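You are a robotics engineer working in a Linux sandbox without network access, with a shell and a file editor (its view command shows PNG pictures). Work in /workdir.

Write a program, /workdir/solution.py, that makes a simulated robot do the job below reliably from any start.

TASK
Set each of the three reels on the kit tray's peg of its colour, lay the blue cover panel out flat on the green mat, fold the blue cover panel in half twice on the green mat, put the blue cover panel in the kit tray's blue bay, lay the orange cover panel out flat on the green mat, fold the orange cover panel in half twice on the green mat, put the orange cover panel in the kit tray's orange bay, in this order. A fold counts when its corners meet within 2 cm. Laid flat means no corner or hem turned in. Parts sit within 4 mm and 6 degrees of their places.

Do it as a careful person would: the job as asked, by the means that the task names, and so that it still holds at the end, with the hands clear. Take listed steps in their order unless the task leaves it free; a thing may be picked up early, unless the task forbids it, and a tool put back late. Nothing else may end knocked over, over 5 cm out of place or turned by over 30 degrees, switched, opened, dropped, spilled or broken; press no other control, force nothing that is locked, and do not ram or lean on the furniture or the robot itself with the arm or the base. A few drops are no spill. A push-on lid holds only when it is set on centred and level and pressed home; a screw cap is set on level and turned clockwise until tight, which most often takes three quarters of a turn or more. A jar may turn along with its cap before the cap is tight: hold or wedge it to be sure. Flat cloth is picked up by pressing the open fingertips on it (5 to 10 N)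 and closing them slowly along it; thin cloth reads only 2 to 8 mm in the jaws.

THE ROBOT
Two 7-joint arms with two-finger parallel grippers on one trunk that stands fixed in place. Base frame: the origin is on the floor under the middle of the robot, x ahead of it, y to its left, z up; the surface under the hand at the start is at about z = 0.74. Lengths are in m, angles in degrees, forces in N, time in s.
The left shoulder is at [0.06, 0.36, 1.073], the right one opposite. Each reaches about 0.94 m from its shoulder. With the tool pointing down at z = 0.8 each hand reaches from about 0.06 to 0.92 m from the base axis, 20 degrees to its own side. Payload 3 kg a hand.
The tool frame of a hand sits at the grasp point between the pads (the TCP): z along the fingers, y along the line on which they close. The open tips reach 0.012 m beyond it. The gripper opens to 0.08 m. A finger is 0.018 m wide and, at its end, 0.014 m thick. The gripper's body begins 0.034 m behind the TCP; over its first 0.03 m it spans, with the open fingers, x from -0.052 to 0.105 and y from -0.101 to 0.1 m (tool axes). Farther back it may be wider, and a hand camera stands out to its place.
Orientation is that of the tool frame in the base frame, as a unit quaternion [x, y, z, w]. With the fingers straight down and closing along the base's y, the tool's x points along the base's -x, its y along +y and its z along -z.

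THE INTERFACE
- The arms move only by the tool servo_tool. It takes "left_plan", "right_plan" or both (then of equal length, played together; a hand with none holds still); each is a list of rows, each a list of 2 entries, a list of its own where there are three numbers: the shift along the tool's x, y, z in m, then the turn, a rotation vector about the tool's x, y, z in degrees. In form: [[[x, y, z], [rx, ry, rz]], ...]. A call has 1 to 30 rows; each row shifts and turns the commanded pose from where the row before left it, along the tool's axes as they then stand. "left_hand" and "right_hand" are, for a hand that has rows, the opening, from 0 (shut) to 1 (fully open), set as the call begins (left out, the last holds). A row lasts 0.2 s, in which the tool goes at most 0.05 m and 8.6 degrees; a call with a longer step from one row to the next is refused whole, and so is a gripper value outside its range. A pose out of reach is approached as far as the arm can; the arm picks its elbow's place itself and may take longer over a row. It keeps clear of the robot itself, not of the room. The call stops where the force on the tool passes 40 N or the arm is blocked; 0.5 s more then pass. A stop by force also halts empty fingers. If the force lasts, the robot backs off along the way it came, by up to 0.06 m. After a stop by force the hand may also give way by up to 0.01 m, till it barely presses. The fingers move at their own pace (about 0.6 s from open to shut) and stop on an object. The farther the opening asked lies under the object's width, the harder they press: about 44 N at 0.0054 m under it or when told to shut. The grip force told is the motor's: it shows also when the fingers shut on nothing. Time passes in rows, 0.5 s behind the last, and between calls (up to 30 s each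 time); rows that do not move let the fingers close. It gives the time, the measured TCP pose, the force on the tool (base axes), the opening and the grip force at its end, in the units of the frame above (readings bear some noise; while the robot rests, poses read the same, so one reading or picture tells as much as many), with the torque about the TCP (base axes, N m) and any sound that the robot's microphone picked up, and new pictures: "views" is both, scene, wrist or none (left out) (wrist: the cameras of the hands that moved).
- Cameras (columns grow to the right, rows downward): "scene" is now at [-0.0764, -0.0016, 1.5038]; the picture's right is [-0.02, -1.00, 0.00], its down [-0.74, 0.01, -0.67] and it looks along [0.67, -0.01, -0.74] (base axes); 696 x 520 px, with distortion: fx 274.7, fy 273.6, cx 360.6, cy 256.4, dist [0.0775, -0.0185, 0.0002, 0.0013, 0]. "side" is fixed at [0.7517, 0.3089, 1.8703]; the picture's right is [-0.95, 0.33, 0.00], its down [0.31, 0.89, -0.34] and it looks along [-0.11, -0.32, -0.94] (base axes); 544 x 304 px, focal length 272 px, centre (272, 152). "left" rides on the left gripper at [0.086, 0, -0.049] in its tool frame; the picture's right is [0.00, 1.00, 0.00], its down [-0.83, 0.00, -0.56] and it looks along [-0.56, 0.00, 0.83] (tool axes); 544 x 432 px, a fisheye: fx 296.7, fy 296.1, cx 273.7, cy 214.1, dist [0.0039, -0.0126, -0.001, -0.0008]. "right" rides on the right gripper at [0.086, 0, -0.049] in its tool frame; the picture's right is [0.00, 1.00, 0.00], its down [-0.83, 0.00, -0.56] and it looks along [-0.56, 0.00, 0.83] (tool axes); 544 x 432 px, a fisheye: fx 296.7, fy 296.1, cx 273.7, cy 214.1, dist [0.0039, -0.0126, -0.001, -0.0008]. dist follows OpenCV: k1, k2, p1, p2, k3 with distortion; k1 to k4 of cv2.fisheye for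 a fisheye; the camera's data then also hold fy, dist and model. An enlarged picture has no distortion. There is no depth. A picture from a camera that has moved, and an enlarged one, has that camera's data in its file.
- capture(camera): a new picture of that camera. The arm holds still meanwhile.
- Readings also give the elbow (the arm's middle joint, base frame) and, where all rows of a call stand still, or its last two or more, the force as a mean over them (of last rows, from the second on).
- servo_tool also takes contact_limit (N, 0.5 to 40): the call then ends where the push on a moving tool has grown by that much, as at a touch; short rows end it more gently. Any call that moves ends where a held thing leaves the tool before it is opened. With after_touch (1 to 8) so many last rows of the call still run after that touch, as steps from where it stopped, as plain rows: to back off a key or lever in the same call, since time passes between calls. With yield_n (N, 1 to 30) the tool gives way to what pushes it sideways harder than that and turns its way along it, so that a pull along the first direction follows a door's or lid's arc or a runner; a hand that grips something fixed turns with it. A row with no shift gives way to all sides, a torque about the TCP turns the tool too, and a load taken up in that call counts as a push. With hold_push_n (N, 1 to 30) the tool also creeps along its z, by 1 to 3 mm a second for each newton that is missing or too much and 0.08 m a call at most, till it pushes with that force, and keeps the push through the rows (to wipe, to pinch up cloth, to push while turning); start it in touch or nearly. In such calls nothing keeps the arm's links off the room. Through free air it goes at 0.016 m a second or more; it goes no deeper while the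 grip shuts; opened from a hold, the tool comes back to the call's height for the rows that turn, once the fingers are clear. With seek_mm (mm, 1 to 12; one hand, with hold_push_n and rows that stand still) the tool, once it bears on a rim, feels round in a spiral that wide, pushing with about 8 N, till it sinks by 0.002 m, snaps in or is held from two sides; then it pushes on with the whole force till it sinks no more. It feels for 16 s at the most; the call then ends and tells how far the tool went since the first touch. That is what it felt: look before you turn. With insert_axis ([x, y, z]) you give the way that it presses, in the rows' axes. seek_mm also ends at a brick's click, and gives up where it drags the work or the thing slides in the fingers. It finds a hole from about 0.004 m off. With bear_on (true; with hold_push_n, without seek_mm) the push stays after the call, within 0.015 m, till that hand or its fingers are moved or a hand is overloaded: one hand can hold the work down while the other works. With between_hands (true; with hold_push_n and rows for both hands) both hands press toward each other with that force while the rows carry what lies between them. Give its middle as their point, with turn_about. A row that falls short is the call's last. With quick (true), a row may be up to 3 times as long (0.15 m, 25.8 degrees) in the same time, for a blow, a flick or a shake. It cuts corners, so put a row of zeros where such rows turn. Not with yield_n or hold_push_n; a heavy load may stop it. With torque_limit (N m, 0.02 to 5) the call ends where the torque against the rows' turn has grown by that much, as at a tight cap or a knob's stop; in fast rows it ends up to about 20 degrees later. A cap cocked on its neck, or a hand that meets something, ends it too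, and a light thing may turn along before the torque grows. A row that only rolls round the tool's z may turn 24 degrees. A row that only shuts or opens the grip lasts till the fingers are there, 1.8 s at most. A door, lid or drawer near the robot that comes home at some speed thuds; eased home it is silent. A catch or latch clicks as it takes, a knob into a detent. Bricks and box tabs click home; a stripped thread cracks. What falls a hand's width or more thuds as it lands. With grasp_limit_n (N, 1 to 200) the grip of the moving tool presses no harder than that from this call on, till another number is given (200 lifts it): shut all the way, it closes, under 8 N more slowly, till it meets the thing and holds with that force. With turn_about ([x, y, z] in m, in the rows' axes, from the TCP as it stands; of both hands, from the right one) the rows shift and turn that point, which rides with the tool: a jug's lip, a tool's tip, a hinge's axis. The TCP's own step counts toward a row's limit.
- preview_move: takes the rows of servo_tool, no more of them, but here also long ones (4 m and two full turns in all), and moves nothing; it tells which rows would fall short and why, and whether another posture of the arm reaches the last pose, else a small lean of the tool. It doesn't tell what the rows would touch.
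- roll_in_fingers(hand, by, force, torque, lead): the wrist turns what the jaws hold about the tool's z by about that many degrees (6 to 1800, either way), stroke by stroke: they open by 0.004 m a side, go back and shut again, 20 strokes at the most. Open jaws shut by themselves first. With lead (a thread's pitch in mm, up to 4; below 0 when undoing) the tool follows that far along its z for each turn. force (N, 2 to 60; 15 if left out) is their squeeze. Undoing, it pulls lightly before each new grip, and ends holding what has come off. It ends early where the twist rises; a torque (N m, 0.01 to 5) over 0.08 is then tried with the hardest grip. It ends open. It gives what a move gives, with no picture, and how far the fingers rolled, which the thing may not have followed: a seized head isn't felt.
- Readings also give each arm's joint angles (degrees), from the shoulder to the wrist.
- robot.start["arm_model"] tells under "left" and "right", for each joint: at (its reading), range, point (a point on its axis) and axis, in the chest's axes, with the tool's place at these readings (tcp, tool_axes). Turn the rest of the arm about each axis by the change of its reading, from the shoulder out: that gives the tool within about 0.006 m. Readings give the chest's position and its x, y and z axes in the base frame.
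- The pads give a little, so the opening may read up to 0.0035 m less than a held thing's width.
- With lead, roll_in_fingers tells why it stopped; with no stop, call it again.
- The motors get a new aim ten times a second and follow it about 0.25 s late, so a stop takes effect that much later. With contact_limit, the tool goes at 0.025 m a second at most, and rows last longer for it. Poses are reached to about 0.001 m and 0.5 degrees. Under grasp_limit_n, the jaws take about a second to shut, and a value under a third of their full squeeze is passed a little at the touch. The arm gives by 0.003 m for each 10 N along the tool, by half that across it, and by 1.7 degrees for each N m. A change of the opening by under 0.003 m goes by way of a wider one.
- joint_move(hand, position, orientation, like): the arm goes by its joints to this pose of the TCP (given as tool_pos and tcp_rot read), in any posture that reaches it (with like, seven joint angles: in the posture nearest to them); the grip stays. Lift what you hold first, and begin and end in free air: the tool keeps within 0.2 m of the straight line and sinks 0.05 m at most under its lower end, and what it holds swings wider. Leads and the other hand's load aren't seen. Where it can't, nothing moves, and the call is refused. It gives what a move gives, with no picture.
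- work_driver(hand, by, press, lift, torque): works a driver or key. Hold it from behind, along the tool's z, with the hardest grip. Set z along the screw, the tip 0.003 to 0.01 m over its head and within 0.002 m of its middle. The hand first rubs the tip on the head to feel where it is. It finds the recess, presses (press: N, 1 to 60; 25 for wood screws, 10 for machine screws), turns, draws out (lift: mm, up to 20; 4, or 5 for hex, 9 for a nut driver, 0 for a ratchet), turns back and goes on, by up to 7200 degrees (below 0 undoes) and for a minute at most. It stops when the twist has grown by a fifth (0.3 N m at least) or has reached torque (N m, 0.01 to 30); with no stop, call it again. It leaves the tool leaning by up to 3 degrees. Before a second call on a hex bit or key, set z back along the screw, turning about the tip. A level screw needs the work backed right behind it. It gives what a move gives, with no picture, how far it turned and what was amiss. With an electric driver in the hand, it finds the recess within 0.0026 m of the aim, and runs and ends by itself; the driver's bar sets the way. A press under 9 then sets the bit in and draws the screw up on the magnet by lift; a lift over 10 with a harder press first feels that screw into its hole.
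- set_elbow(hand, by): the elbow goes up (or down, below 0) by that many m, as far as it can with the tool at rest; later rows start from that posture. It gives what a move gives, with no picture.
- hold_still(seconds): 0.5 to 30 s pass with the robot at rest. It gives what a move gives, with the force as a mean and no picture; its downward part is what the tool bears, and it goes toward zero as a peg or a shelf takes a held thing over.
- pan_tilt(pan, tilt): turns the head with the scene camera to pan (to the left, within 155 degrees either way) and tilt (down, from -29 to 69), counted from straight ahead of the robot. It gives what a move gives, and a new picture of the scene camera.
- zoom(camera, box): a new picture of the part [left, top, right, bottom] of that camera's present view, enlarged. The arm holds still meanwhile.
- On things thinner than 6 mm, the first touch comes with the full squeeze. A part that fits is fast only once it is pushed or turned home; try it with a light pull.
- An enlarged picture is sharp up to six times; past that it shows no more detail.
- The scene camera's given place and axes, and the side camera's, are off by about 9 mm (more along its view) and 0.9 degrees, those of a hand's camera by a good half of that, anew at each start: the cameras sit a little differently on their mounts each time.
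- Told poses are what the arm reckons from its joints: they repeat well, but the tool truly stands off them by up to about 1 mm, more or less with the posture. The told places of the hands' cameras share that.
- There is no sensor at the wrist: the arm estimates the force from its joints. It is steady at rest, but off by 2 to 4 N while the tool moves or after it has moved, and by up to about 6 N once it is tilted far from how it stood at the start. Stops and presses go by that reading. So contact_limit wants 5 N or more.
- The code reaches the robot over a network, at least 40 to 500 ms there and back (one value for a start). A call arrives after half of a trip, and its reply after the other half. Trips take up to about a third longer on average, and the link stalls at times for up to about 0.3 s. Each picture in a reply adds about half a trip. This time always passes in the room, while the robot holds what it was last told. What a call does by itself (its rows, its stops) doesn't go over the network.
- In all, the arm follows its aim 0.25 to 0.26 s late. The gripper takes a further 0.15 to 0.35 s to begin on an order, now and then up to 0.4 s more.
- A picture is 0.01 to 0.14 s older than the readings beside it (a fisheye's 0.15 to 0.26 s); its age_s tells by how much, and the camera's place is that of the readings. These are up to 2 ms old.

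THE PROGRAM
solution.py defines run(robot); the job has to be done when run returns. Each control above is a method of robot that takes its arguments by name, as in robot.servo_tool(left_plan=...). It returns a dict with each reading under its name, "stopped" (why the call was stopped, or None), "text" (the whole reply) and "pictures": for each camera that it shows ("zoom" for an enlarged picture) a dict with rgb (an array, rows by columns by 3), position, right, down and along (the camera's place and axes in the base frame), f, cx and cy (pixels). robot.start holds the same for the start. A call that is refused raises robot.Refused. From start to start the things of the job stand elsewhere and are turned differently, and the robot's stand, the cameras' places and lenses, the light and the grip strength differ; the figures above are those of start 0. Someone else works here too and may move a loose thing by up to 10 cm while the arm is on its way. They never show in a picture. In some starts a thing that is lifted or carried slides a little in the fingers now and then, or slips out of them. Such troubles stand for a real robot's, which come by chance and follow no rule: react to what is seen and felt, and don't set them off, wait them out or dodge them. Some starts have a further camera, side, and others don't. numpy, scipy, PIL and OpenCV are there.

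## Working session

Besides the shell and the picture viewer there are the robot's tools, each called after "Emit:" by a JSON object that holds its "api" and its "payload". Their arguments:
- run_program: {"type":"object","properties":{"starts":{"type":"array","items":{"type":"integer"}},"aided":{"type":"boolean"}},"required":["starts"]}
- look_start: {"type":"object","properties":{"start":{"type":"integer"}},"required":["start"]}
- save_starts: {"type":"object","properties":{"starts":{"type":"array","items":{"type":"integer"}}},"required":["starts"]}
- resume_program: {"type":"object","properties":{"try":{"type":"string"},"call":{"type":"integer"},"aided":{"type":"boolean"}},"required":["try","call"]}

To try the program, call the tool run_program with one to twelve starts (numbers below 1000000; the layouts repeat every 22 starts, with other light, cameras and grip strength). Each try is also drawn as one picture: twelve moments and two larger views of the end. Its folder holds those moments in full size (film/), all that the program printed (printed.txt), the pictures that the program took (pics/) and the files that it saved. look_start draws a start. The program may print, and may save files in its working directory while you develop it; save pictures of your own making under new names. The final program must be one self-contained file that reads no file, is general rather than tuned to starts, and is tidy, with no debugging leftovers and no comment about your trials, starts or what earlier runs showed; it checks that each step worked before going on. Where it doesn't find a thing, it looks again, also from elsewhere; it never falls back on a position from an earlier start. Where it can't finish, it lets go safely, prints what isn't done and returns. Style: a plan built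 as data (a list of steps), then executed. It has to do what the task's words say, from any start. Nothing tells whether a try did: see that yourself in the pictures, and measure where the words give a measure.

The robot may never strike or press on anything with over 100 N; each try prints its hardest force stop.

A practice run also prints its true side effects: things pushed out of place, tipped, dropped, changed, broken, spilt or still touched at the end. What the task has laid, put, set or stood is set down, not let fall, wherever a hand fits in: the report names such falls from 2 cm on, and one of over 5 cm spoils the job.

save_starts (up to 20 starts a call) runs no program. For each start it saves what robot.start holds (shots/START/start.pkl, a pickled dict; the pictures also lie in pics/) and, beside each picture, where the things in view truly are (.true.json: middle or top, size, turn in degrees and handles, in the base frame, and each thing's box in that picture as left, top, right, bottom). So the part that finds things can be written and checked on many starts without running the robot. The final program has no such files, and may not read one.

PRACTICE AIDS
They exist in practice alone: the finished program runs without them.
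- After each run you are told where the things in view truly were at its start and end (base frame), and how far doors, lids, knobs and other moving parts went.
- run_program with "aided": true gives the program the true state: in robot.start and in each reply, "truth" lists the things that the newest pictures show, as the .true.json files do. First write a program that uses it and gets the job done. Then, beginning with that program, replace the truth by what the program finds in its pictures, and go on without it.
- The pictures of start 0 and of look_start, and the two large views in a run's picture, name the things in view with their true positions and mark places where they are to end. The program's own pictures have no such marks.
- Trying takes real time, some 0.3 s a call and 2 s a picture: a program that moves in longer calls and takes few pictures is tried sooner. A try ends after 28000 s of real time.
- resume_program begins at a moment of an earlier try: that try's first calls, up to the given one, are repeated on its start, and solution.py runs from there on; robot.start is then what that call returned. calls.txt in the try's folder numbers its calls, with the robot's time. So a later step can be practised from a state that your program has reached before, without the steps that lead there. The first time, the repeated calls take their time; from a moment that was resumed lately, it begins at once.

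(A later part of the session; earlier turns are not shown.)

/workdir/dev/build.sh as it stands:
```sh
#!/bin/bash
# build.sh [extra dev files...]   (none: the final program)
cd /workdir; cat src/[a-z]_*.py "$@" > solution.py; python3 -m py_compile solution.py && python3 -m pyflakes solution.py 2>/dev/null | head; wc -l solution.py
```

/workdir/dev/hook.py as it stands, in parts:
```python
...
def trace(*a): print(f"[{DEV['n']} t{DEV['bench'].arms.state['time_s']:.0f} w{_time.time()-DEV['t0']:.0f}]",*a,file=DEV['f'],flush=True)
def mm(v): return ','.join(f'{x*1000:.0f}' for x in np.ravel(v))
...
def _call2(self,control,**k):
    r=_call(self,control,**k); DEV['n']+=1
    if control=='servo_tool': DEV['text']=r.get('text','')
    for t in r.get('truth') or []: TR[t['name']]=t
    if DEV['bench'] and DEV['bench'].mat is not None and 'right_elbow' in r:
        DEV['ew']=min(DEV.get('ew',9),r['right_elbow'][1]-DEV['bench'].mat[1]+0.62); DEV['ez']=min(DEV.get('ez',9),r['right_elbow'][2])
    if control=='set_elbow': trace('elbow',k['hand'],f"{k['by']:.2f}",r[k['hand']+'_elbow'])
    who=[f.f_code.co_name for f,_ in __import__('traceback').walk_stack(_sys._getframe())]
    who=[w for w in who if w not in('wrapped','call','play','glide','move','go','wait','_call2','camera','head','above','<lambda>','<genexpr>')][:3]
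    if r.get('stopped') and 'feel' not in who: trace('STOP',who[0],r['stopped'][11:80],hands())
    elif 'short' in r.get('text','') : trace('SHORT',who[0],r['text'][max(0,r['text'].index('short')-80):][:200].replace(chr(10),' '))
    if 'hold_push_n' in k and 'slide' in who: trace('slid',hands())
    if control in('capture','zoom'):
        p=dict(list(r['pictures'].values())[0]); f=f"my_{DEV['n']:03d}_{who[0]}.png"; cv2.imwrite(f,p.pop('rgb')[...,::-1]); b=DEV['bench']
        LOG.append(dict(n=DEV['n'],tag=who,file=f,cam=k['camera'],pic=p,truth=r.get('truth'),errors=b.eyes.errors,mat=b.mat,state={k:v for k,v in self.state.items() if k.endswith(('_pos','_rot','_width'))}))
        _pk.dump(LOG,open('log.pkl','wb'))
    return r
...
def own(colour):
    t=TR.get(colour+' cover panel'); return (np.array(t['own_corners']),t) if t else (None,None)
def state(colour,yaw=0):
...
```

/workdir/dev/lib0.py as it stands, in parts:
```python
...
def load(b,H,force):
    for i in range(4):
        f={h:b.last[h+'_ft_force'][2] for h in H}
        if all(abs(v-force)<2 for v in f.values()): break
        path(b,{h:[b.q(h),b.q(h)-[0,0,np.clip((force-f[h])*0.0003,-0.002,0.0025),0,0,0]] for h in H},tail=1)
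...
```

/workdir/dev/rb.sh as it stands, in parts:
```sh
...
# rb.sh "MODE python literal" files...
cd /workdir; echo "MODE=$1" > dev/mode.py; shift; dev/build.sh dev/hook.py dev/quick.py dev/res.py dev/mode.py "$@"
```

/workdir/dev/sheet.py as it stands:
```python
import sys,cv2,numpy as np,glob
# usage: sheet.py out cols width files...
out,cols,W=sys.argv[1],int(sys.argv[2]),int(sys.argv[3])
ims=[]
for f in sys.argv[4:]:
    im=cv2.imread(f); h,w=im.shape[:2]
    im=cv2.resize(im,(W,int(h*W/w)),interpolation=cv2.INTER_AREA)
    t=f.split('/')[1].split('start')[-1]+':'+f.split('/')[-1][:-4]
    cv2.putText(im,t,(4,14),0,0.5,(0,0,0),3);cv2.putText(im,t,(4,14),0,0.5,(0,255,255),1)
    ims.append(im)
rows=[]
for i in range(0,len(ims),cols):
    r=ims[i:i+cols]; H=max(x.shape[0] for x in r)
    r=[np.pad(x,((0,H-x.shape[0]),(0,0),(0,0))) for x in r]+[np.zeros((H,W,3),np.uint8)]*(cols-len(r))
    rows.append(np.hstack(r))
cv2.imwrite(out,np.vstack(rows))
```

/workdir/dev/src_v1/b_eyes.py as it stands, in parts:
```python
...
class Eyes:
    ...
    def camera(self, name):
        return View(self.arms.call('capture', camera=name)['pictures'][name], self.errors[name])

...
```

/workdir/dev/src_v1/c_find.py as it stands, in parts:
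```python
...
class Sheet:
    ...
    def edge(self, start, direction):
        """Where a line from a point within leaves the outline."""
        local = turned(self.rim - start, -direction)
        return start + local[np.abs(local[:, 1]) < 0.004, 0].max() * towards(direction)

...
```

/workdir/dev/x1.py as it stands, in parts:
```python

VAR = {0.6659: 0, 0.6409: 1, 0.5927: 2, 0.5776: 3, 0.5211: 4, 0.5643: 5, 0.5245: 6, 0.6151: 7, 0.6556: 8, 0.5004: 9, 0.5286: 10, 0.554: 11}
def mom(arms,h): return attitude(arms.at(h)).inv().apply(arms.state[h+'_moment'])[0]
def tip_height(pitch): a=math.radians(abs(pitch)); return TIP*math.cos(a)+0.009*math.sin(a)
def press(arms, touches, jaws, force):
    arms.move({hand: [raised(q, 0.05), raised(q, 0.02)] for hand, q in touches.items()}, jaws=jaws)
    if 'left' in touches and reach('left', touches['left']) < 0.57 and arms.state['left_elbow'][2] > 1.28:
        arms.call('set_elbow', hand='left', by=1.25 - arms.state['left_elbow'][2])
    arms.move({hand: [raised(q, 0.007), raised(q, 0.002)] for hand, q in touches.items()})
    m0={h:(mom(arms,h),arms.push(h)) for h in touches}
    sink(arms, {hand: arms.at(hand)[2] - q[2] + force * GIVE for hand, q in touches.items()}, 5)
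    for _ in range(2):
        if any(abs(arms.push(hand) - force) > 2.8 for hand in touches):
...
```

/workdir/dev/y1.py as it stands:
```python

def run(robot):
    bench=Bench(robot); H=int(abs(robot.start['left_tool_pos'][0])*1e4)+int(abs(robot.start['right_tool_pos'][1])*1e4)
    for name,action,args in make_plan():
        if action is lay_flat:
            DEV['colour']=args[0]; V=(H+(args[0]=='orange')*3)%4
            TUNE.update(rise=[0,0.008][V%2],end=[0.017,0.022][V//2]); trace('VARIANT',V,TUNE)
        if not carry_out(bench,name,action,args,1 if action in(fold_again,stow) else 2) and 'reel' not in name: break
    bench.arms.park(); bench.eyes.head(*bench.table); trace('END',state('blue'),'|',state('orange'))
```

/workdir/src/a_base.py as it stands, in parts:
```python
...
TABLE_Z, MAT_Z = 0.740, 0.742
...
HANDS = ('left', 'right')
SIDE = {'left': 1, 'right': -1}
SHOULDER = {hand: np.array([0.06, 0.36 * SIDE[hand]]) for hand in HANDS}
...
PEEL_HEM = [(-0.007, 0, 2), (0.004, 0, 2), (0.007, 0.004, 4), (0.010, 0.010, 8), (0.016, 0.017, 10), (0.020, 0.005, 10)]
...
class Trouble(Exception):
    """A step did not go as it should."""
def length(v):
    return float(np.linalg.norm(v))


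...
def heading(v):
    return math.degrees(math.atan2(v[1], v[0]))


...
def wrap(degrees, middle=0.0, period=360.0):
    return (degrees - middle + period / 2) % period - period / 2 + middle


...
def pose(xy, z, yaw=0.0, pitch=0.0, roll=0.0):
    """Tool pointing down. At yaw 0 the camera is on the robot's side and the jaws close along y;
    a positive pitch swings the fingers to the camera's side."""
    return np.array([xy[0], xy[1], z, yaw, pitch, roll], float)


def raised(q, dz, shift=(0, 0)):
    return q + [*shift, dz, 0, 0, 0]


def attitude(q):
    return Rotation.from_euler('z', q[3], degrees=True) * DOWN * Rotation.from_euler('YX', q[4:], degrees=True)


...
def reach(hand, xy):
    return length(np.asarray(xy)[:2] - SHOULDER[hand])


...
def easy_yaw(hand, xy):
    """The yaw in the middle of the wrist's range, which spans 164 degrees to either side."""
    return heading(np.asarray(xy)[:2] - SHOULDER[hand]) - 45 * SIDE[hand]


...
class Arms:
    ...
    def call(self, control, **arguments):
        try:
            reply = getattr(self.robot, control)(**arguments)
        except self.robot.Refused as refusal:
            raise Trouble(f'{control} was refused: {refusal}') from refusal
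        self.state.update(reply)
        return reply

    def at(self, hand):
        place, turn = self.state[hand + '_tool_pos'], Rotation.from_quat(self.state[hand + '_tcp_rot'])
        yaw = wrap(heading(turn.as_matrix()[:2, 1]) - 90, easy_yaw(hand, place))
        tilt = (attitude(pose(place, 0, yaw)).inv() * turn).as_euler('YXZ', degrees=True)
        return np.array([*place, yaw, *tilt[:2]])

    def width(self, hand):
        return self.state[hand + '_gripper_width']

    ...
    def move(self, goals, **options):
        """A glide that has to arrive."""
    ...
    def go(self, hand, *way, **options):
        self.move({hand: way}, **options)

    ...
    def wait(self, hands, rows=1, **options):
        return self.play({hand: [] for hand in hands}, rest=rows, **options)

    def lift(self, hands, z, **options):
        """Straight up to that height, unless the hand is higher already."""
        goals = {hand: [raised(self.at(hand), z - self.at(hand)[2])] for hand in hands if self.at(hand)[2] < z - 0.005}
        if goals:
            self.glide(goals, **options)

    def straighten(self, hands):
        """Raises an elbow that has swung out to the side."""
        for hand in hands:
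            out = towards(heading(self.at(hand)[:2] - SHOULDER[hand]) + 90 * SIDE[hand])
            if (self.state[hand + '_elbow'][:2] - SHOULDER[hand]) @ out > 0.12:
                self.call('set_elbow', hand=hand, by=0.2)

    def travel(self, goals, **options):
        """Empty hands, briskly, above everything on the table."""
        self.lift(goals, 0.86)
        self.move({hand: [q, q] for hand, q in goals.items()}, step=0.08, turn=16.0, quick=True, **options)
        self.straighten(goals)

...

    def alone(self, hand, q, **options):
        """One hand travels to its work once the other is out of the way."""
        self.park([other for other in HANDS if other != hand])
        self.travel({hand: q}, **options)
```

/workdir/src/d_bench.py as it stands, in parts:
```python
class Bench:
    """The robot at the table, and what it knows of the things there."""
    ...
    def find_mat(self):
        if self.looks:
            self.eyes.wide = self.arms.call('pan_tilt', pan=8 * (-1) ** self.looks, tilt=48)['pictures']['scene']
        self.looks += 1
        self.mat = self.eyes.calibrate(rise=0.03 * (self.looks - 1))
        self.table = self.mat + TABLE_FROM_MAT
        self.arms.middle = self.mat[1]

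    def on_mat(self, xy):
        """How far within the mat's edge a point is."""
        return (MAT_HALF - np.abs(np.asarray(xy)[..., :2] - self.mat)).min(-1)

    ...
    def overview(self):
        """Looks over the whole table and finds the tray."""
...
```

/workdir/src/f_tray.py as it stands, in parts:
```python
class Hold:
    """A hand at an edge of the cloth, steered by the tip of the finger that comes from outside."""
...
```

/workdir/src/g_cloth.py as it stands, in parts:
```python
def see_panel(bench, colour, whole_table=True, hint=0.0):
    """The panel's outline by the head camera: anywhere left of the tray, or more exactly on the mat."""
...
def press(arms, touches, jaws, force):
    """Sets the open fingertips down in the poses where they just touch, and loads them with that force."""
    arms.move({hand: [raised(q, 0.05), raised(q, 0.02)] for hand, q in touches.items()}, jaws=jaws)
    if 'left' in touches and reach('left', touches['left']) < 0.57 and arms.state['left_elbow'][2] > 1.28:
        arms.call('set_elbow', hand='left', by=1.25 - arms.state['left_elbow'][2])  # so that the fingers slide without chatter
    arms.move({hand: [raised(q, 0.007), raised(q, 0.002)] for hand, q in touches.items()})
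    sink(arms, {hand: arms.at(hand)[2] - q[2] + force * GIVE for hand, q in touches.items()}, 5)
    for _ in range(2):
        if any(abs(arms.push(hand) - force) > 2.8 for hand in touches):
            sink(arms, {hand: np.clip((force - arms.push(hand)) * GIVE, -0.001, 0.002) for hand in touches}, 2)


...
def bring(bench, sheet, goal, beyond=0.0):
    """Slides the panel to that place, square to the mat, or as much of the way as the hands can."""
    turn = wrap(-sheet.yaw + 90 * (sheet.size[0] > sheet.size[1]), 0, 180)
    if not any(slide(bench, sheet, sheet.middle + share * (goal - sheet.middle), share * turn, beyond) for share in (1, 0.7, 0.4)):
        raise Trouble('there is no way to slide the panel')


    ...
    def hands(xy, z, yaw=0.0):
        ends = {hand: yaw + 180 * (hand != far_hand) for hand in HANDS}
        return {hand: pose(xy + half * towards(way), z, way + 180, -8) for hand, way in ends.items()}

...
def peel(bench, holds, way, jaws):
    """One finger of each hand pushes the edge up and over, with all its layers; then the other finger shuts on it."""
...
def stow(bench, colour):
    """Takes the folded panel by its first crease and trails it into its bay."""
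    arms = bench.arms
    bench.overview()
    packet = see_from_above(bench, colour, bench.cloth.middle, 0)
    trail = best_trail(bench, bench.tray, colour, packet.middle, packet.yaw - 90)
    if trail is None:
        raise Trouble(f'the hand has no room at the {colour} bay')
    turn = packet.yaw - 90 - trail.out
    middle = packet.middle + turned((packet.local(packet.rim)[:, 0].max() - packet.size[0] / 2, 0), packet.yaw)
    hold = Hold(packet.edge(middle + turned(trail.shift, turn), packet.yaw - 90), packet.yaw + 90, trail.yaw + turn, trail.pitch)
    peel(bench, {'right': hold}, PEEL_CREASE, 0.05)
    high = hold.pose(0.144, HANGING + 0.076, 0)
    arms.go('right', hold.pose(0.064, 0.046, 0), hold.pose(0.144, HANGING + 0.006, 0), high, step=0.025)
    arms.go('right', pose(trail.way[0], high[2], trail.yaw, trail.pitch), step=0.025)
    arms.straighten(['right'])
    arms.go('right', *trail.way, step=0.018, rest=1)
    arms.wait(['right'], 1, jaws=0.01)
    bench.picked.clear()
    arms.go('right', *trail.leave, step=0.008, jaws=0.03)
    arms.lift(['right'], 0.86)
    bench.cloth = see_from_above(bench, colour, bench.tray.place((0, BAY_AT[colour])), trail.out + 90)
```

```bash
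cd /workdir && for s in 15 18 19 12 1; do echo "== $s"; grep -E "MOVE" runs/063_start$s/trace.txt | sed -E 's/^(.{60}).*(\[\(\[.*)$/\1 \2/' | head -4; done; for s in 0 2 5 9 10 16 19; do echo "== $s"; grep -E "elbow|see |slid|press|STOP|lifted|pinch|peel|above|trail|VAR" runs/063_start$s/trace.txt | grep -v "it sank\|see orange.*F open 1.0 .*top[0-3]$" | cut -c1-170 | head -$([ $s = 10 -o $s = 16 ] && echo 34 || echo 0); done; python3 -c "
import pickle,pprint
s=pickle.load(open('shots/0/start.pkl','rb')); pprint.pprint(s['arm_model']['right'],width=200)"; head -5 runs/063_start15/calls.txt
```

```text
== 15
[44 t81 w142] MOVE a move was stopped in row 5 (right hand): [([71.1, -29.3, -53.5, 124.3, -24.0, 74.8, -36.0], [0.087, -0.487, 1.373])]
[77 t159 w284] MOVE a move was stopped in row 2 (right hand) [([141.4, -49.1, -134.8, 116.4, -56.8, 40.0, -52.7], [0.3131, -0.487, 1.236])]
[81 t164 w290] MOVE a move was stopped in row 2 (right hand) [([141.0, -48.2, -134.2, 117.3, -56.5, 40.0, -52.3], [0.31, -0.4869, 1.2409])]
[85 t170 w296] MOVE a move was stopped in row 6 (right hand) [([77.6, -28.1, -61.6, 124.4, -26.3, 71.0, -47.3], [0.106, -0.4871, 1.3701])]
== 18
[135 t199 w385] MOVE the right hand fell short of [ 0.53  -0 [([-32.3, -18.5, 41.5, 118.3, 12.6, 76.3, -65.1], [0.0539, 0.2921, 1.392]), ([-6.4, -16.2, 2.2, 119.9, -0.3, 78.4, -70.3], [0.051, -0.3558, 1.3988])]
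== 19
[143 t215 w420] MOVE the right hand fell short of [ 0.53  -0 [([-37.4, -20.6, 40.5, 120.0, 13.6, 76.5, -72.2], [0.0512, 0.286, 1.391]), ([5.8, -16.4, -2.9, 120.2, -1.5, 78.0, -62.8], [0.0501, -0.365, 1.399])]
== 12
[105 t163 w313] MOVE the left hand fell short of [ 6.180e-01 [([-134.0, -45.5, 163.8, 100.1, 20.4, 38.9, -72.8], [0.272, 0.174, 1.238]), ([-12.6, 46.3, 33.0, 114.4, 7.8, 21.3, -85.2], [0.3389, -0.377, 1.2412])]
== 1
[82 t114 w202] MOVE the right hand fell short of [4.78000e-0 [([17.6, 35.7, 34.9, 104.6, -26.5, 48.4, -109.3], [0.274, -0.2431, 1.29])]
[119 t178 w332] MOVE the left hand fell short of [ 5.67e-01  [([-134.1, 11.1, 157.1, 117.4, -4.6, 72.9, -46.0], [0.093, 0.3731, 1.3981]), ([-76.9, -27.7, 116.4, 122.6, 16.2, 55.9, -60.5], [0.0911, -0.1679, 1.3362])]
== 0
== 2
== 5
== 9
== 10
[10 t13 w24] == find the mat True elbow-wall 0.00 elbowz 0.00
[25 t37 w67] == set reel 1 of 3 on its peg True elbow-wall 0.28 elbowz 1.26
[52 t80 w142] == set reel 2 of 3 on its peg True elbow-wall 0.29 elbowz 1.15
[77 t116 w194] == set reel 3 of 3 on its peg True elbow-wall 0.28 elbowz 1.12
[90 t134 w225] == make room on the mat True elbow-wall 0.28 elbowz 1.28
[90 t134 w225] VARIANT 0 {'inset': 0.0175, 'aim': (0.0, 0.002), 'end': 0.017, 'aside': 0.0, 'rise': 0, 'step': 0.012, 'near_pitch': -8}
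[96 t144 w240] press l:121,310,11 y6 r0.66 F6 w80.0
[97 t147 w250] slid l:235,400,11 y0 r0.77 F8 w80.0
[99 t151 w255] slide True to 285,390 -6
[101 t151 w258] see blue @-90,304 yaw 3.8 size 297,349 area 1.005 diag 438,434 | F open 0.99 -213,474,-42 -207,134,-24 64,143,0 43,483,-1 top1
[106 t159 w271] press l:31,303,12 y4 r0.58 F7 w80.0
[107 t162 w276] slid l:105,294,11 y-0 r0.65 F6 w80.0
[109 t165 w280] slide True to -15,304 -4
[110 t165 w282] see blue @-14,310 yaw -2.2 size 297,348 area 0.998 diag 436,449 | F open 1.0 -151,484,-2 -155,144,0 126,132,0 130,473,-1 top1
[113 t170 w286] elbow left -0.04 [0.3319, 0.3989, 1.2492]
[116 t175 w295] press l:-39,181,13 y-92 r0.56 F5 w80.0
[117 t181 w315] slid l:-17,-128,14 y-90 r0.77 F8 w80.0
[119 t185 w318] slide True to 0,0 2
[120 t185 w321] see blue @-6,9 yaw 3.7 size 298,349 area 1.003 diag 437,449 | F open 1.0 -162,169,0 -130,-169,0 149,-152,0 119,188,2 top2
[124 t192 w329] press l:5,-11,14 y-87 r0.70 F4 w80.0
[125 t193 w333] slid l:11,-19,14 y-90 r0.71 F6 w80.0
[127 t197 w338] slide True to 0,0 -4
[128 t197 w340] see blue @-4,4 yaw 3.2 size 300,343 area 0.986 diag 432,443 | F open 1.0 -156,164,0 -130,-169,0 150,-155,0 123,180,2 top7
[132 t204 w351] press l:7,-5,14 y-87 r0.70 F5 w80.0
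[133 t205 w354] slid l:10,-10,13 y-90 r0.71 F8 w80.0
[135 t209 w360] slide True to 0,0 -3
[136 t209 w362] see blue @-2,3 yaw 2.8 size 303,341 area 0.979 diag 431,440 | F open 1.0 -153,163,0 -130,-169,0 150,-155,0 126,176,1 top12
[141 t218 w376] press l:-1,4,14 y-87 r0.69 F5 w80.0
[142 t219 w379] slid l:-0,1,13 y-90 r0.69 F7 w80.0
[144 t222 w383] slide True to 0,0 -3
[145 t222 w385] see blue @-1,3 yaw 2.5 size 303,340 area 0.973 diag 430,440 | F open 1.0 -150,164,0 -130,-169,0 150,-155,0 127,173,1 top15
[149 t229 w392] press l:-1,4,13 y-87 r0.69 F3 w80.0
[150 t230 w395] slid l:0,0,14 y-90 r0.69 F5 w80.0
[152 t234 w399] slide True to 0,0 -2
== 16
[10 t14 w22] == find the mat True elbow-wall 0.00 elbowz 0.00
[25 t39 w63] == set reel 1 of 3 on its peg True elbow-wall 0.20 elbowz 1.28
[33 t54 w81] STOP _move2 row 10 (right hand): the held thing left the tool; the commanded pose r:83,-174,144 y82 r0.55 F-0 w0.0
[33 t54 w81] MOVE a move was stopped in row 10 (right hand): the held thing left the tool; the commanded pose is now the measured one r:83,-174,144 y82 r0.55 F-0 w0.0 tim
[49 t79 w123] == set reel 2 of 3 on its peg True elbow-wall 0.20 elbowz 1.26
[65 t106 w162] == set reel 3 of 3 on its peg True elbow-wall 0.22 elbowz 1.16
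[67 t108 w166] == make room on the mat True elbow-wall 0.23 elbowz 1.40
[67 t108 w166] VARIANT 1 {'inset': 0.0175, 'aim': (0.0, 0.002), 'end': 0.017, 'aside': 0.0, 'rise': 0.008, 'step': 0.012, 'near_pitch': -8}
[72 t116 w177] press l:199,341,11 y-95 r0.63 F4 w79.9
[73 t120 w192] slid l:325,479,11 y-90 r0.77 F7 w79.9
[75 t124 w197] slide True to 285,390 5
[77 t124 w200] see blue @-77,369 yaw 2.8 size 295,349 area 1.002 diag 437,439 | F open 1.0 -218,536,-20 -206,195,-6 75,201,-2 58,542,-1 top1
[80 t131 w206] elbow left -0.07 [0.2592, 0.172, 1.251]
[82 t135 w210] press l:52,395,11 y3 r0.48 F5 w79.9
[83 t137 w217] slid l:125,405,11 y-0 r0.56 F6 w79.9
[85 t140 w220] slide True to -5,385 -3
[86 t140 w222] see blue @3,364 yaw -5.5 size 304,313 area 0.814 diag 388,408 | F open 1.0 -144,558,-2 -142,216,-2 140,210,-2 138,551,-1 top3
[92 t152 w238] press r:-8,237,12 y84 r0.74 F6 w55.1
[94 t157 w250] pinch r:-8,238,12 y85 r0.74 F7 w1.9
[98 t165 w268] lifted
[99 t165 w270] see blue @4,320 yaw 2.6 size 283,335 area 0.812 diag 366,385 | F open 0.86 -149,450,-2 -89,187,1 108,213,-2 133,452,-1 top28
[103 t174 w281] press r:2,169,12 y92 r0.70 F4 w79.9
[104 t180 w308] slid r:-9,-147,13 y90 r0.48 F8 w79.5
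[106 t184 w314] slide True to 0,-0 -3
[107 t184 w316] see blue @18,-0 yaw 4.3 size 271,347 area 0.802 diag 378,382 | F open 0.82 -124,157,0 -79,-120,1 78,-85,0 133,139,1 top29
[113 t195 w339] press r:-12,-2,13 y4 r0.56 F13 w79.5
[114 t196 w344] slid r:-29,-1,13 y0 r0.55 F5 w79.5
[116 t200 w350] slide True to 0,0 -4
[117 t200 w352] see blue @3,4 yaw -6.0 size 275,330 area 0.736 diag 349,382 | F open 0.75 -121,160,0 -79,-120,1 68,-91,0 129,117,1 top36
[122 t209 w367] press r:3,-6,12 y84 r0.57 F6 w79.5
[123 t210 w370] slid r:0,-8,12 y90 r0.57 F4 w79.9
[125 t214 w375] slide True to 0,0 6
[126 t214 w377] see blue @2,3 yaw -5.7 size 275,326 area 0.734 diag 349,381 | F open 0.75 -124,157,0 -79,-120,1 68,-91,0 129,117,2 top36
[131 t224 w390] press r:2,3,12 y84 r0.57 F5 w79.5
== 19
{'at': [15.77, 3.78, 5.14, 122.83, -0.44, 53.43, 21.14],
 'axis': [[0.0, 0.0, 1.0], [-0.2718, 0.9624, 0.0], [0.0634, 0.0179, 0.9978], [-0.3567, 0.9342, 0.0059], [0.7488, 0.2896, -0.5961], [-0.3609, 0.9326, -0.0003], [-0.0002, -0.0004, -1.0]],
 'point': [[0.06, -0.36, 0.0], [0.06, -0.36, 0.0], [0.08, -0.3543, 0.3153], [0.1569, -0.325, 0.3099], [0.4906, -0.1966, 0.1472], [0.4906, -0.1966, 0.1472], [0.5726, -0.1648, 0.0402]],
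 'range': [[-164.0, 164.0], [-99.0, 99.0], [-164.0, 164.0], [6.0, 174.0], [-164.0, 164.0], [-33.0, 179.0], [-209.0, 119.0]],
 'slides': [False, False, False, False, False, False, False],
 'tcp': [0.5726, -0.1649, -0.0598],
 'tool_axes': [[-1.0, -0.0003, 0.0002], [-0.0003, 1.0, -0.0004], [-0.0002, -0.0004, -1.0]]}
1 2.2 s servo_tool
2 2.6 s capture
3 3.3 s zoom
4 5.7 s servo_tool
5 6.1 s capture
```

```bash
cd /workdir && rm -f dev/s.png && python3 dev/sheet.py dev/s.png 2 696 shots/2/pics/000_scene.png shots/6/pics/000_scene.png shots/1/pics/000_scene.png runs/063_start16/film/$(ls runs/063_start16/film | tail -1); ls runs/063_start16/film runs/063_start5
```

```text
runs/063_start16/film:
00_0s.png
01_21s.png
02_42s.png
03_66s.png
04_91s.png
05_108s.png
06_135s.png
07_161s.png
08_203s.png
09_252s.png
10_296s.png
11_359s.png

runs/063_start5:
calls.txt
film
film.png
log.pkl
my_002_calibrate.png
my_003_calibrate.png
my_005_calibrate.png
my_008_calibrate.png
my_010_calibrate.png
my_012_overview.png
my_014_take_reel.png
my_021_overview.png
my_023_take_reel.png
my_028_mount_reel.png
my_035_mount_reel.png
my_037_overview.png
my_038_free_spot.png
my_040_take_reel.png
my_049_take_reel.png
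my_054_mount_reel.png
my_060_mount_reel.png
my_062_overview.png
my_063_free_spot.png
my_065_take_reel.png
my_074_take_reel.png
my_079_mount_reel.png
my_085_mount_reel.png
my_087_overview.png
my_088_see_panel.png
my_096_see_panel.png
my_097_see_panel.png
my_107_see_panel.png
my_115_see_panel.png
my_116_see_panel.png
my_117_see_panel.png
my_130_see_from_above.png
my_145__peeled.png
my_146__peeled.png
my_157_see_from_above.png
my_159_overview.png
my_161_see_from_above.png
my_176__peeled.png
my_184_see_from_above.png
my_186_see_panel.png
my_194_see_panel.png
my_207_see_panel.png
my_215_see_panel.png
my_223_see_panel.png
my_224_see_panel.png
my_225_see_panel.png
my_226_see_panel.png
my_227_run.png
pics
printed.txt
solution.py
trace.txt
```

View /workdir/dev/s.png

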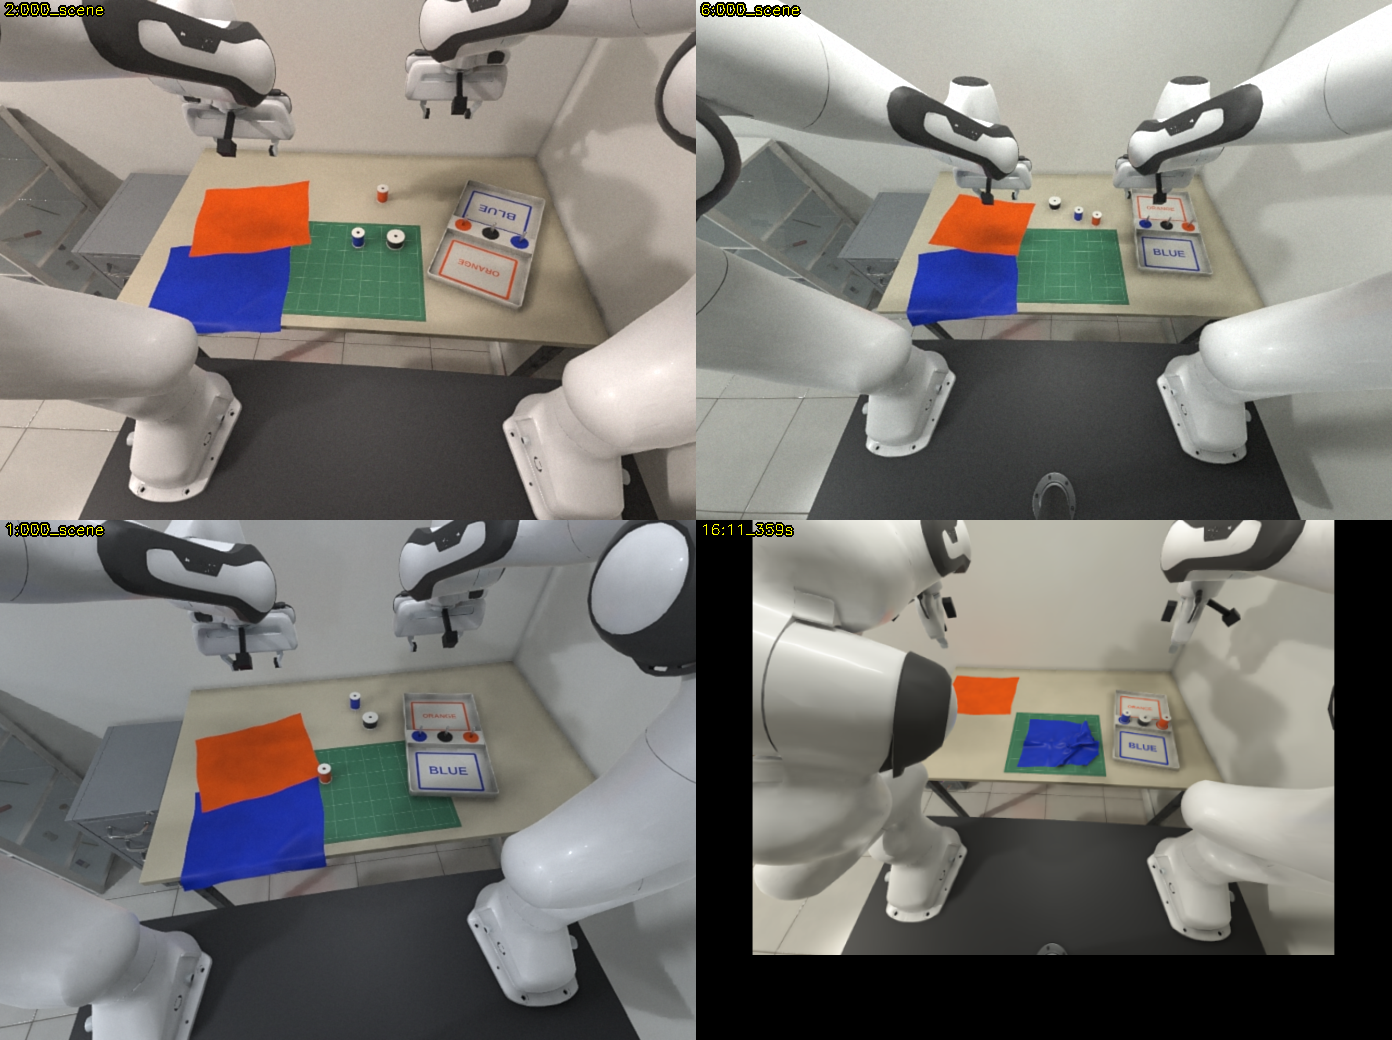

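```bash
cd /workdir && for s in 5 9 18 19 1 12 2; do echo "== $s"; grep -E "press|STOP|pinch|peel|above|trail|VAR" runs/063_start$s/trace.txt | grep -v "it sank" | awk '/pinch/{f=1} f' | cut -c1-200 | head -14; done; rm -f dev/s.png; python3 dev/sheet.py dev/s.png 3 520 runs/063_start{5,9,18,19}/my_*above.png runs/063_start5/my_*peeled.png
```

```text
== 5
[124 t174 w300] pinch l:-113,4,14 y-0 r0.54 F6 w1.9 r:137,5,15 y180 r0.70 F5 w1.5
[130 t187 w339] above blue @-0,-22 yaw -0.5 size 299,176 area 0.503 | H near -6,8 far -6,0 ang 0.8 top13
[134 t194 w348] press l:125,42,13 y-90 r0.70 F4 w44.0 r:131,-95,16 y89 r0.65 F5 w43.7
[146 t206 w390] peel l:121,42,17 y-91 r0.70 F0 w1.9 r:128,-97,19 y90 r0.65 F1 w1.5 | 288,-24,1 283,-15,0 18,-18,14 18,-18,18
[157 t225 w447] above blue @-75,-17 yaw 3.1 size 161,178 area 0.265 | Q MAX 27 -17,2,0 2,-4,0 10,-0,3 4,2,2 top21
[161 t231 w455] above blue @-75,-18 yaw 3.3 size 161,179 area 0.267 | Q MAX 27 -17,2,0 2,-4,0 10,-0,3 4,2,2 top21
[161 t231 w455] trail out-84 y6 p20 s0
[165 t238 w465] press r:-68,-87,16 y3 r0.48 F5 w49.9
[176 t250 w508] peel r:-67,-80,18 y4 r0.48 F-0 w2.8 | 176,83,0 167,64,0 182,42,3 181,58,1
[184 t267 w572] above blue @167,-347 yaw 7.3 size 160,190 area 0.250 | Q MAX 34 -16,-13,3 2,-11,2 8,10,3 6,13,2 top39
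[184 t267 w572] VARIANT 1 {'inset': 0.0175, 'aim': (0.0, 0.002), 'end': 0.017, 'aside': 0.0, 'rise': 0.008, 'step': 0.012, 'near_pitch': -8}
[190 t275 w584] press l:166,388,11 y1 r0.65 F5 w79.7
[200 t294 w619] press r:-2,248,13 y90 r0.75 F6 w54.9
[202 t300 w635] pinch r:-2,249,13 y90 r0.75 F7 w1.9
== 9
[125 t229 w361] pinch l:-116,1,14 y1 r0.47 F5 w1.8 r:133,6,15 y181 r0.68 F7 w1.8
[131 t244 w403] above blue @1,-53 yaw -1.5 size 298,176 area 0.500 | H near -14,5 far -14,8 ang -2.0 top14
[135 t252 w420] press l:132,1,13 y-91 r0.66 F2 w43.7 r:131,-136,17 y89 r0.61 F5 w43.7
[145 t267 w467] peel TROUBLE the fingers did not get hold of the cloth l:128,0,18 y-92 r0.66 F-1 w0.0 r:126,-137,19 y88 r0.61 F1 w1.6
== 18
[107 t156 w272] pinch l:-114,2,15 y0 r0.55 F8 w1.9 r:137,4,14 y180 r0.63 F6 w1.6
[113 t170 w308] above blue @-2,50 yaw -0.4 size 298,177 area 0.505 | H near -7,5 far -7,-1 ang 0.2 top14
[118 t178 w323] press l:125,115,13 y-90 r0.65 F6 w43.7 r:129,-22,16 y90 r0.61 F4 w44.0
[128 t191 w363] peel TROUBLE the fingers did not get hold of the cloth l:121,116,17 y-91 r0.64 F-0 w0.0 r:125,-23,19 y90 r0.61 F2 w1.6
== 19
[116 t174 w302] STOP pinch row 2 (left hand): the force on the tool passed its limit at 40 N (th l:-115,6,14 y1 r0.54 F3 w1.7 r:133,10,14 y181 r0.70 F2 w1.7
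[116 t174 w302] pinch l:-115,6,14 y1 r0.54 F3 w1.7 r:133,10,14 y181 r0.70 F2 w1.7
[122 t187 w341] above blue @-5,-19 yaw 2.1 size 293,188 area 0.520 | H near 10,8 far 13,-29 ang 4.1 top15
[126 t194 w351] press l:113,57,15 y-88 r0.68 F5 w43.8 r:128,-80,16 y92 r0.66 F6 w43.8
[136 t206 w393] peel TROUBLE the fingers did not get hold of the cloth l:109,57,17 y-88 r0.68 F0 w0.0 r:123,-80,21 y92 r0.65 F2 w3.6
== 1
[111 t161 w290] pinch l:-115,3,14 y1 r0.56 F6 w1.8 r:137,7,14 y181 r0.57 F8 w1.8
[118 t176 w331] above blue @-1,77 yaw 0.0 size 301,177 area 0.505 | H near -9,4 far -8,0 ang 0.2 top13
[119 t178 w332] peel TROUBLE the left hand fell short of [ 5.67e-01  5.60e-02  8.65e-01 -9.00e+01  0.00e+00  2.00e+00] 
== 12
[94 t141 w269] pinch l:-115,1,14 y1 r0.55 F6 w1.5 r:136,7,14 y181 r0.63 F5 w1.9
[101 t156 w307] above blue @1,50 yaw -0.8 size 303,180 area 0.509 | H near -8,4 far -8,0 ang 0.2 top13
[105 t163 w313] press TROUBLE the left hand fell short of [ 6.180e-01  2.600e-02  7.570e-01 -9.079e+01  0.000e+00  2.000e+00] l:128,112,28 y-91 r0.65 F0 w44.1 r:134,-25,23 y89 r0.62 F1 w43.7
[105 t163 w313] peel TROUBLE the left hand fell short of [ 6.180e-01  2.600e-02  7.570e-01 -9.079e+01  0.000e+00  2.000e+00] l:128,112,28 y-91 r0.65 F0 w44.1 r:134,-25,23 y89 r0.62 F1 w43.7
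== 2
[96 t139 w268] pinch TROUBLE the fingers did not get hold of the cloth l:134,2,15 y-180 r0.59 F1 w0.0 r:-117,2,15 y0 r0.50 F0 w0.0
[108 t155 w298] STOP sink row 2 (right hand): the force on the tool passed its limit at 40 N (t l:134,3,15 y-180 r0.59 F0 w55.0 r:-116,2,15 y-0 r0.50 F2 w55.0
[108 t155 w298] press l:134,3,15 y-180 r0.59 F0 w55.0 r:-116,2,15 y-0 r0.50 F2 w55.0
[110 t161 w311] pinch TROUBLE the fingers did not get hold of the cloth l:135,3,15 y-180 r0.59 F0 w0.0 r:-115,2,14 y-0 r0.50 F0 w0.0
```

View /workdir/dev/s.png

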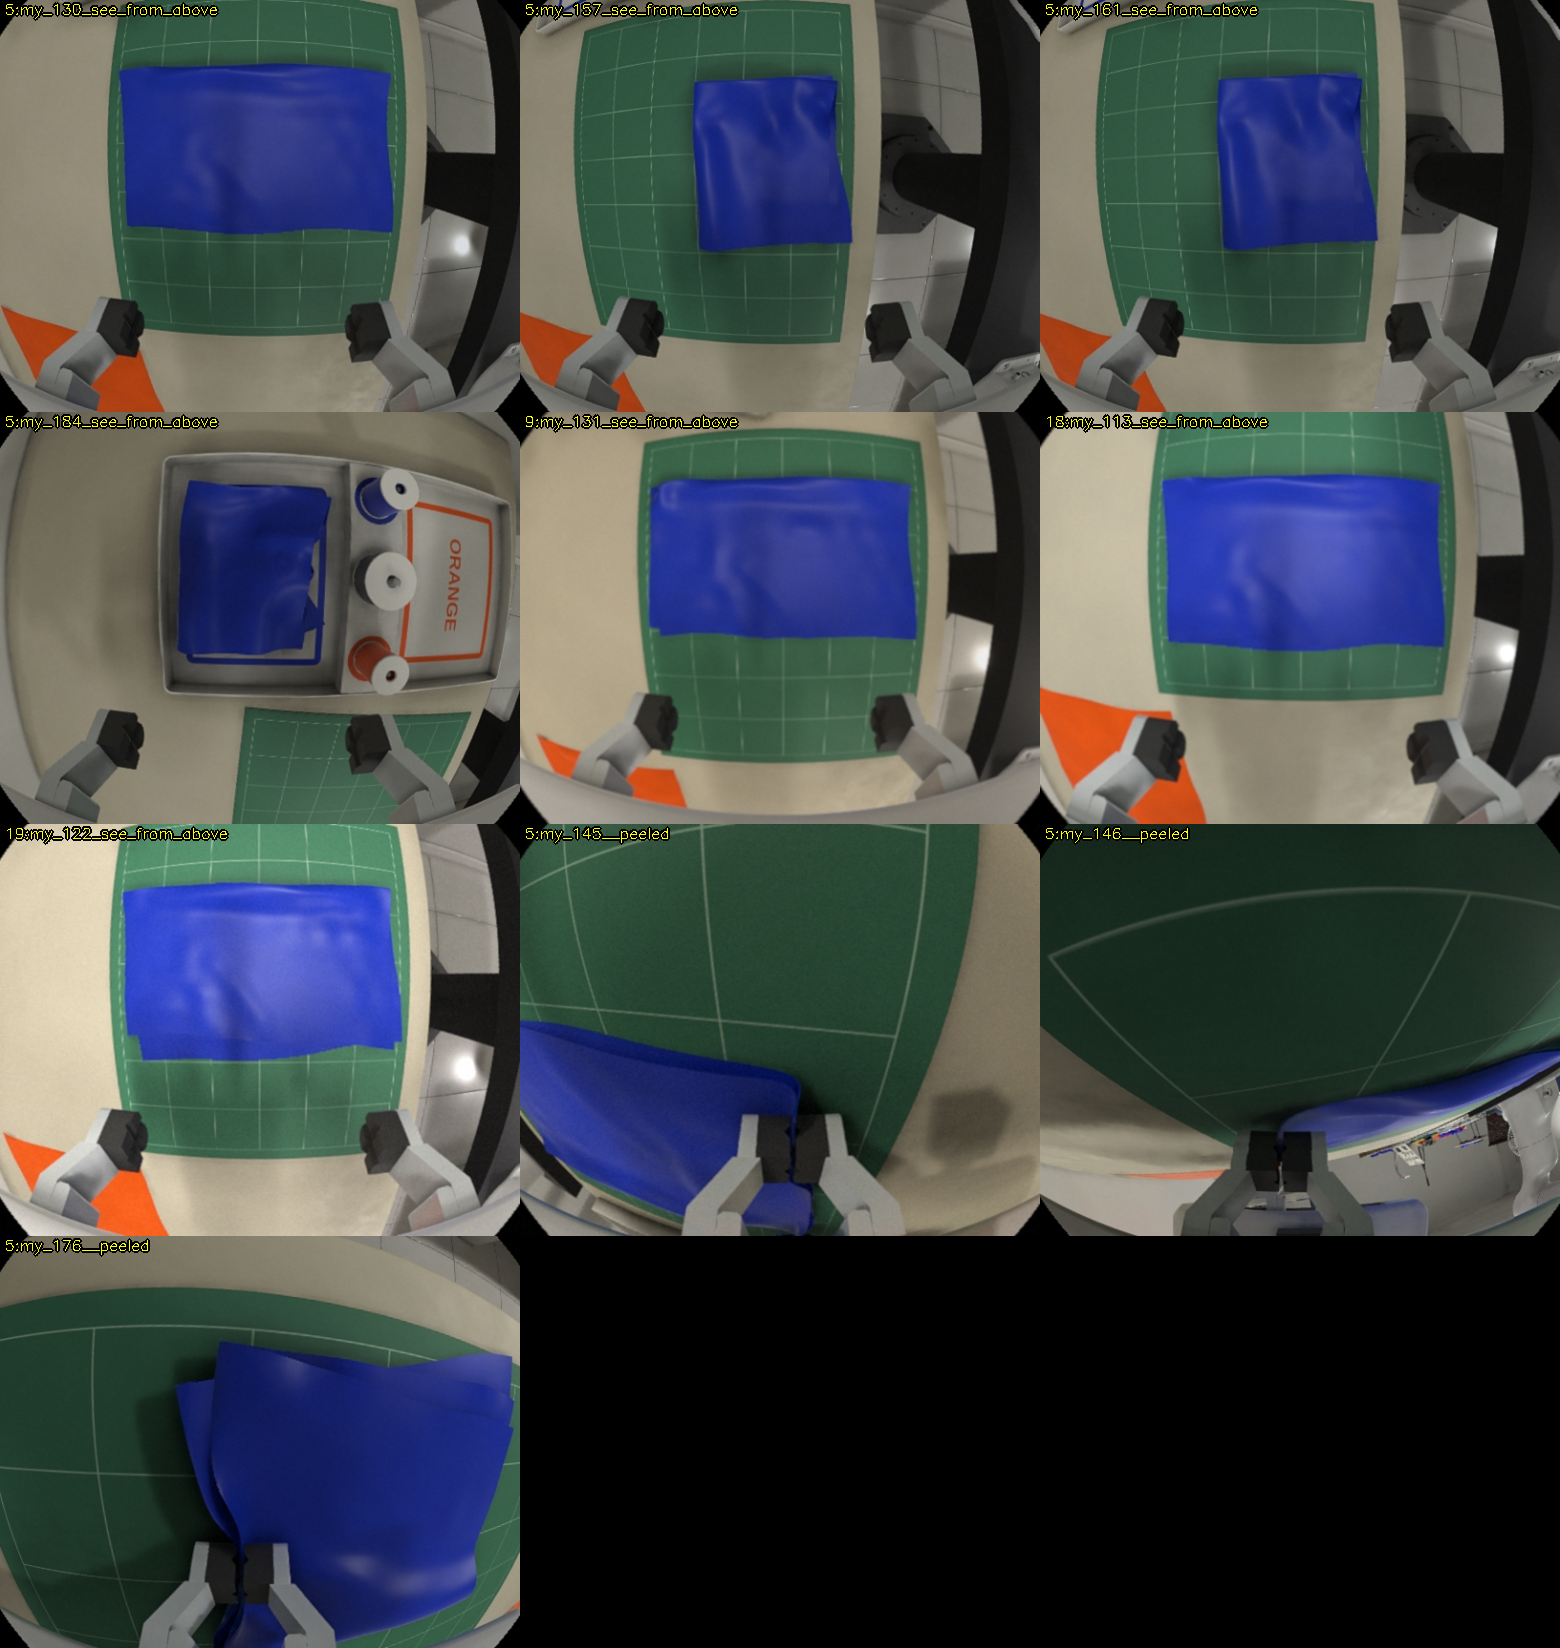

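```bash
cd /workdir
python3 - <<'EOF'
s=open('src/a_base.py').read()
a=s.index("    def straighten(self, hands):"); b=s.index("    def alone(")
s=s[:a]+'''    def travel(self, goals, jaws=None):
        """Empty hands, above everything on the table, by their joints, so that the elbows end upright."""
        self.lift(goals, 0.86)
        if jaws is not None and any(abs(self.width(hand) - jaws) > 0.003 for hand in goals):
            self.wait(goals, 1, jaws=jaws)
        for hand, q in goals.items():
            out = heading(q[:2] - SHOULDER[hand])
            like = [-SIDE[hand] * out, 10, 0, 115, 0, 55, -SIDE[hand] * (out - wrap(q[3], easy_yaw(hand, q)))]
            stopped = self.call('joint_move', hand=hand, position=q[:3].tolist(), orientation=attitude(q).as_quat().tolist(),
                                like=like)['stopped']
            if stopped:
                raise Trouble('a move was ' + stopped)

    def park(self, hands=HANDS):
        """Clear of the table, of the other arm and of the head camera's view."""
        goals = {'left': pose((0.48, self.middle + 0.55), 1.15, -45), 'right': pose((0.53, self.middle - 0.32), 1.17, 70)}
        self.travel({hand: goals[hand] for hand in hands if length(self.at(hand)[:3] - goals[hand][:3]) > 0.05})

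'''+s[b:]
open('src/a_base.py','w').write(s)
g=open('src/g_cloth.py').read()
a=g.index("    if 'left' in touches and reach("); b=g.index("    arms.move({hand: [raised(q, 0.007)")
g=g[:a]+g[b:]
g=g.replace("    arms.straighten(['right'])\n","")
open('src/g_cloth.py','w').write(g)
h=open('dev/hook.py').read()
h=h.replace("    if control=='set_elbow':","""    if control=='joint_move': trace('jm',k['hand'][0],np.round(r[k['hand']+'_joint angles']).astype(int).tolist(),r[k['hand']+'_elbow'],'err',mm(np.array(k['position'])-r[k['hand']+'_tool_pos']))
    if control=='set_elbow':""")
open('dev/hook.py','w').write(h)
open('dev/var.py','w').write('''

VAR = {0.6659: 0, 0.6409: 1, 0.5927: 2, 0.5776: 3, 0.5211: 4, 0.5643: 5, 0.5245: 6, 0.6151: 7, 0.6556: 8, 0.5004: 9, 0.5286: 10, 0.554: 11}
def begin(robot):
    """layout 18 without the reels: calibrated, orange aside"""
    V=VAR.get(robot.start['left_tool_pos'][0],0); bench=Bench(robot); bench.find_mat(); bench.overview(); trace('variant',V)
    bring(bench,see_panel(bench,'orange'),bench.mat+(0.285,0.39),beyond=bench.mat[0]+0.10)
    return V,bench
def corners(bench,colour='blue'): return ' '.join(mm(c-[*bench.mat,0.740]) for c in own(colour)[0])
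def tell(*a): trace('>>',*a)
''')
open('dev/y2.py','w').write('''

def run(robot):
    V,bench=begin(robot); arms=bench.arms; mat=bench.mat
    for _ in range(2):
        sheet=see_panel(bench,'blue')
        if bench.on_mat(sheet.rim).max()>-0.018: bring(bench,sheet,mat+(0,0.405))
    sheet=see_panel(bench,'blue'); edge=sheet.edge(sheet.middle,sheet.yaw-90)
    hand='left' if V%2 else 'right'
    hold=Hold(edge,sheet.yaw+90,sheet.yaw,0,TABLE_Z)
    way=[PEEL_HEM,PEEL_HEM,[(-0.007,0,2),(0.002,0,2),(0.004,0.004,2),(0.008,0.011,2),(0.015,0.018,2),(0.019,0.005,2)]][V%3]
    try: peel(bench,{hand:hold},way,0.044)
    except Trouble as t:
        bench.eyes.camera(hand); tell('miss',corners(bench)); return
    tell('held',corners(bench),hands())
    up,lean=[(0.006,0),(0.015,0),(0.03,0),(0.03,25),(0.055,0),(0.055,25)][V//2]
    inward=0.02+0.25*up
    arms.go(hand,hold.pose(inward,up,lean),step=0.01); bench.eyes.camera(hand); tell('up',up,lean,corners(bench))
    arms.go(hand,hold.pose(-0.07,up,lean),step=0.01); bench.eyes.camera(hand); tell('over',corners(bench))
    end=Hold(mat+(0,-0.176),90,0,0)
    arms.go(hand,end.pose(0.07,up,lean),end.pose(0.02,0.006,10),step=0.02); arms.wait([hand],1,jaws=0.008)
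    arms.go(hand,end.pose(0.012,0.010,5),end.pose(-0.003,0.02,0),step=0.008,jaws=0.035); bench.picked.clear(); arms.park()
    see_panel(bench,'blue',False); tell('end',state('blue'))
''')
open('dev/tt.sh','w').write('''#!/bin/bash
# tt.sh run pattern [width]: trace lines of the layout-18 variants, in variant order
cd /workdir; for s in 18 40 62 84 106 128 150 172 194 216 238 260; do f=runs/${1}_start$s/trace.txt; [ -f $f ] && { echo "== $s $(grep -o 'variant [0-9]*' $f)"; grep -E "$2" $f | sed -E 's/^\\[[0-9]+ t[0-9]+ w[0-9]+\\] (>> )?//' | cut -c1-${3:-170}; }; done
''')
EOF
chmod +x dev/tt.sh; dev/build.sh dev/hook.py dev/var.py dev/y2.py
```

```text
1227 solution.py
```

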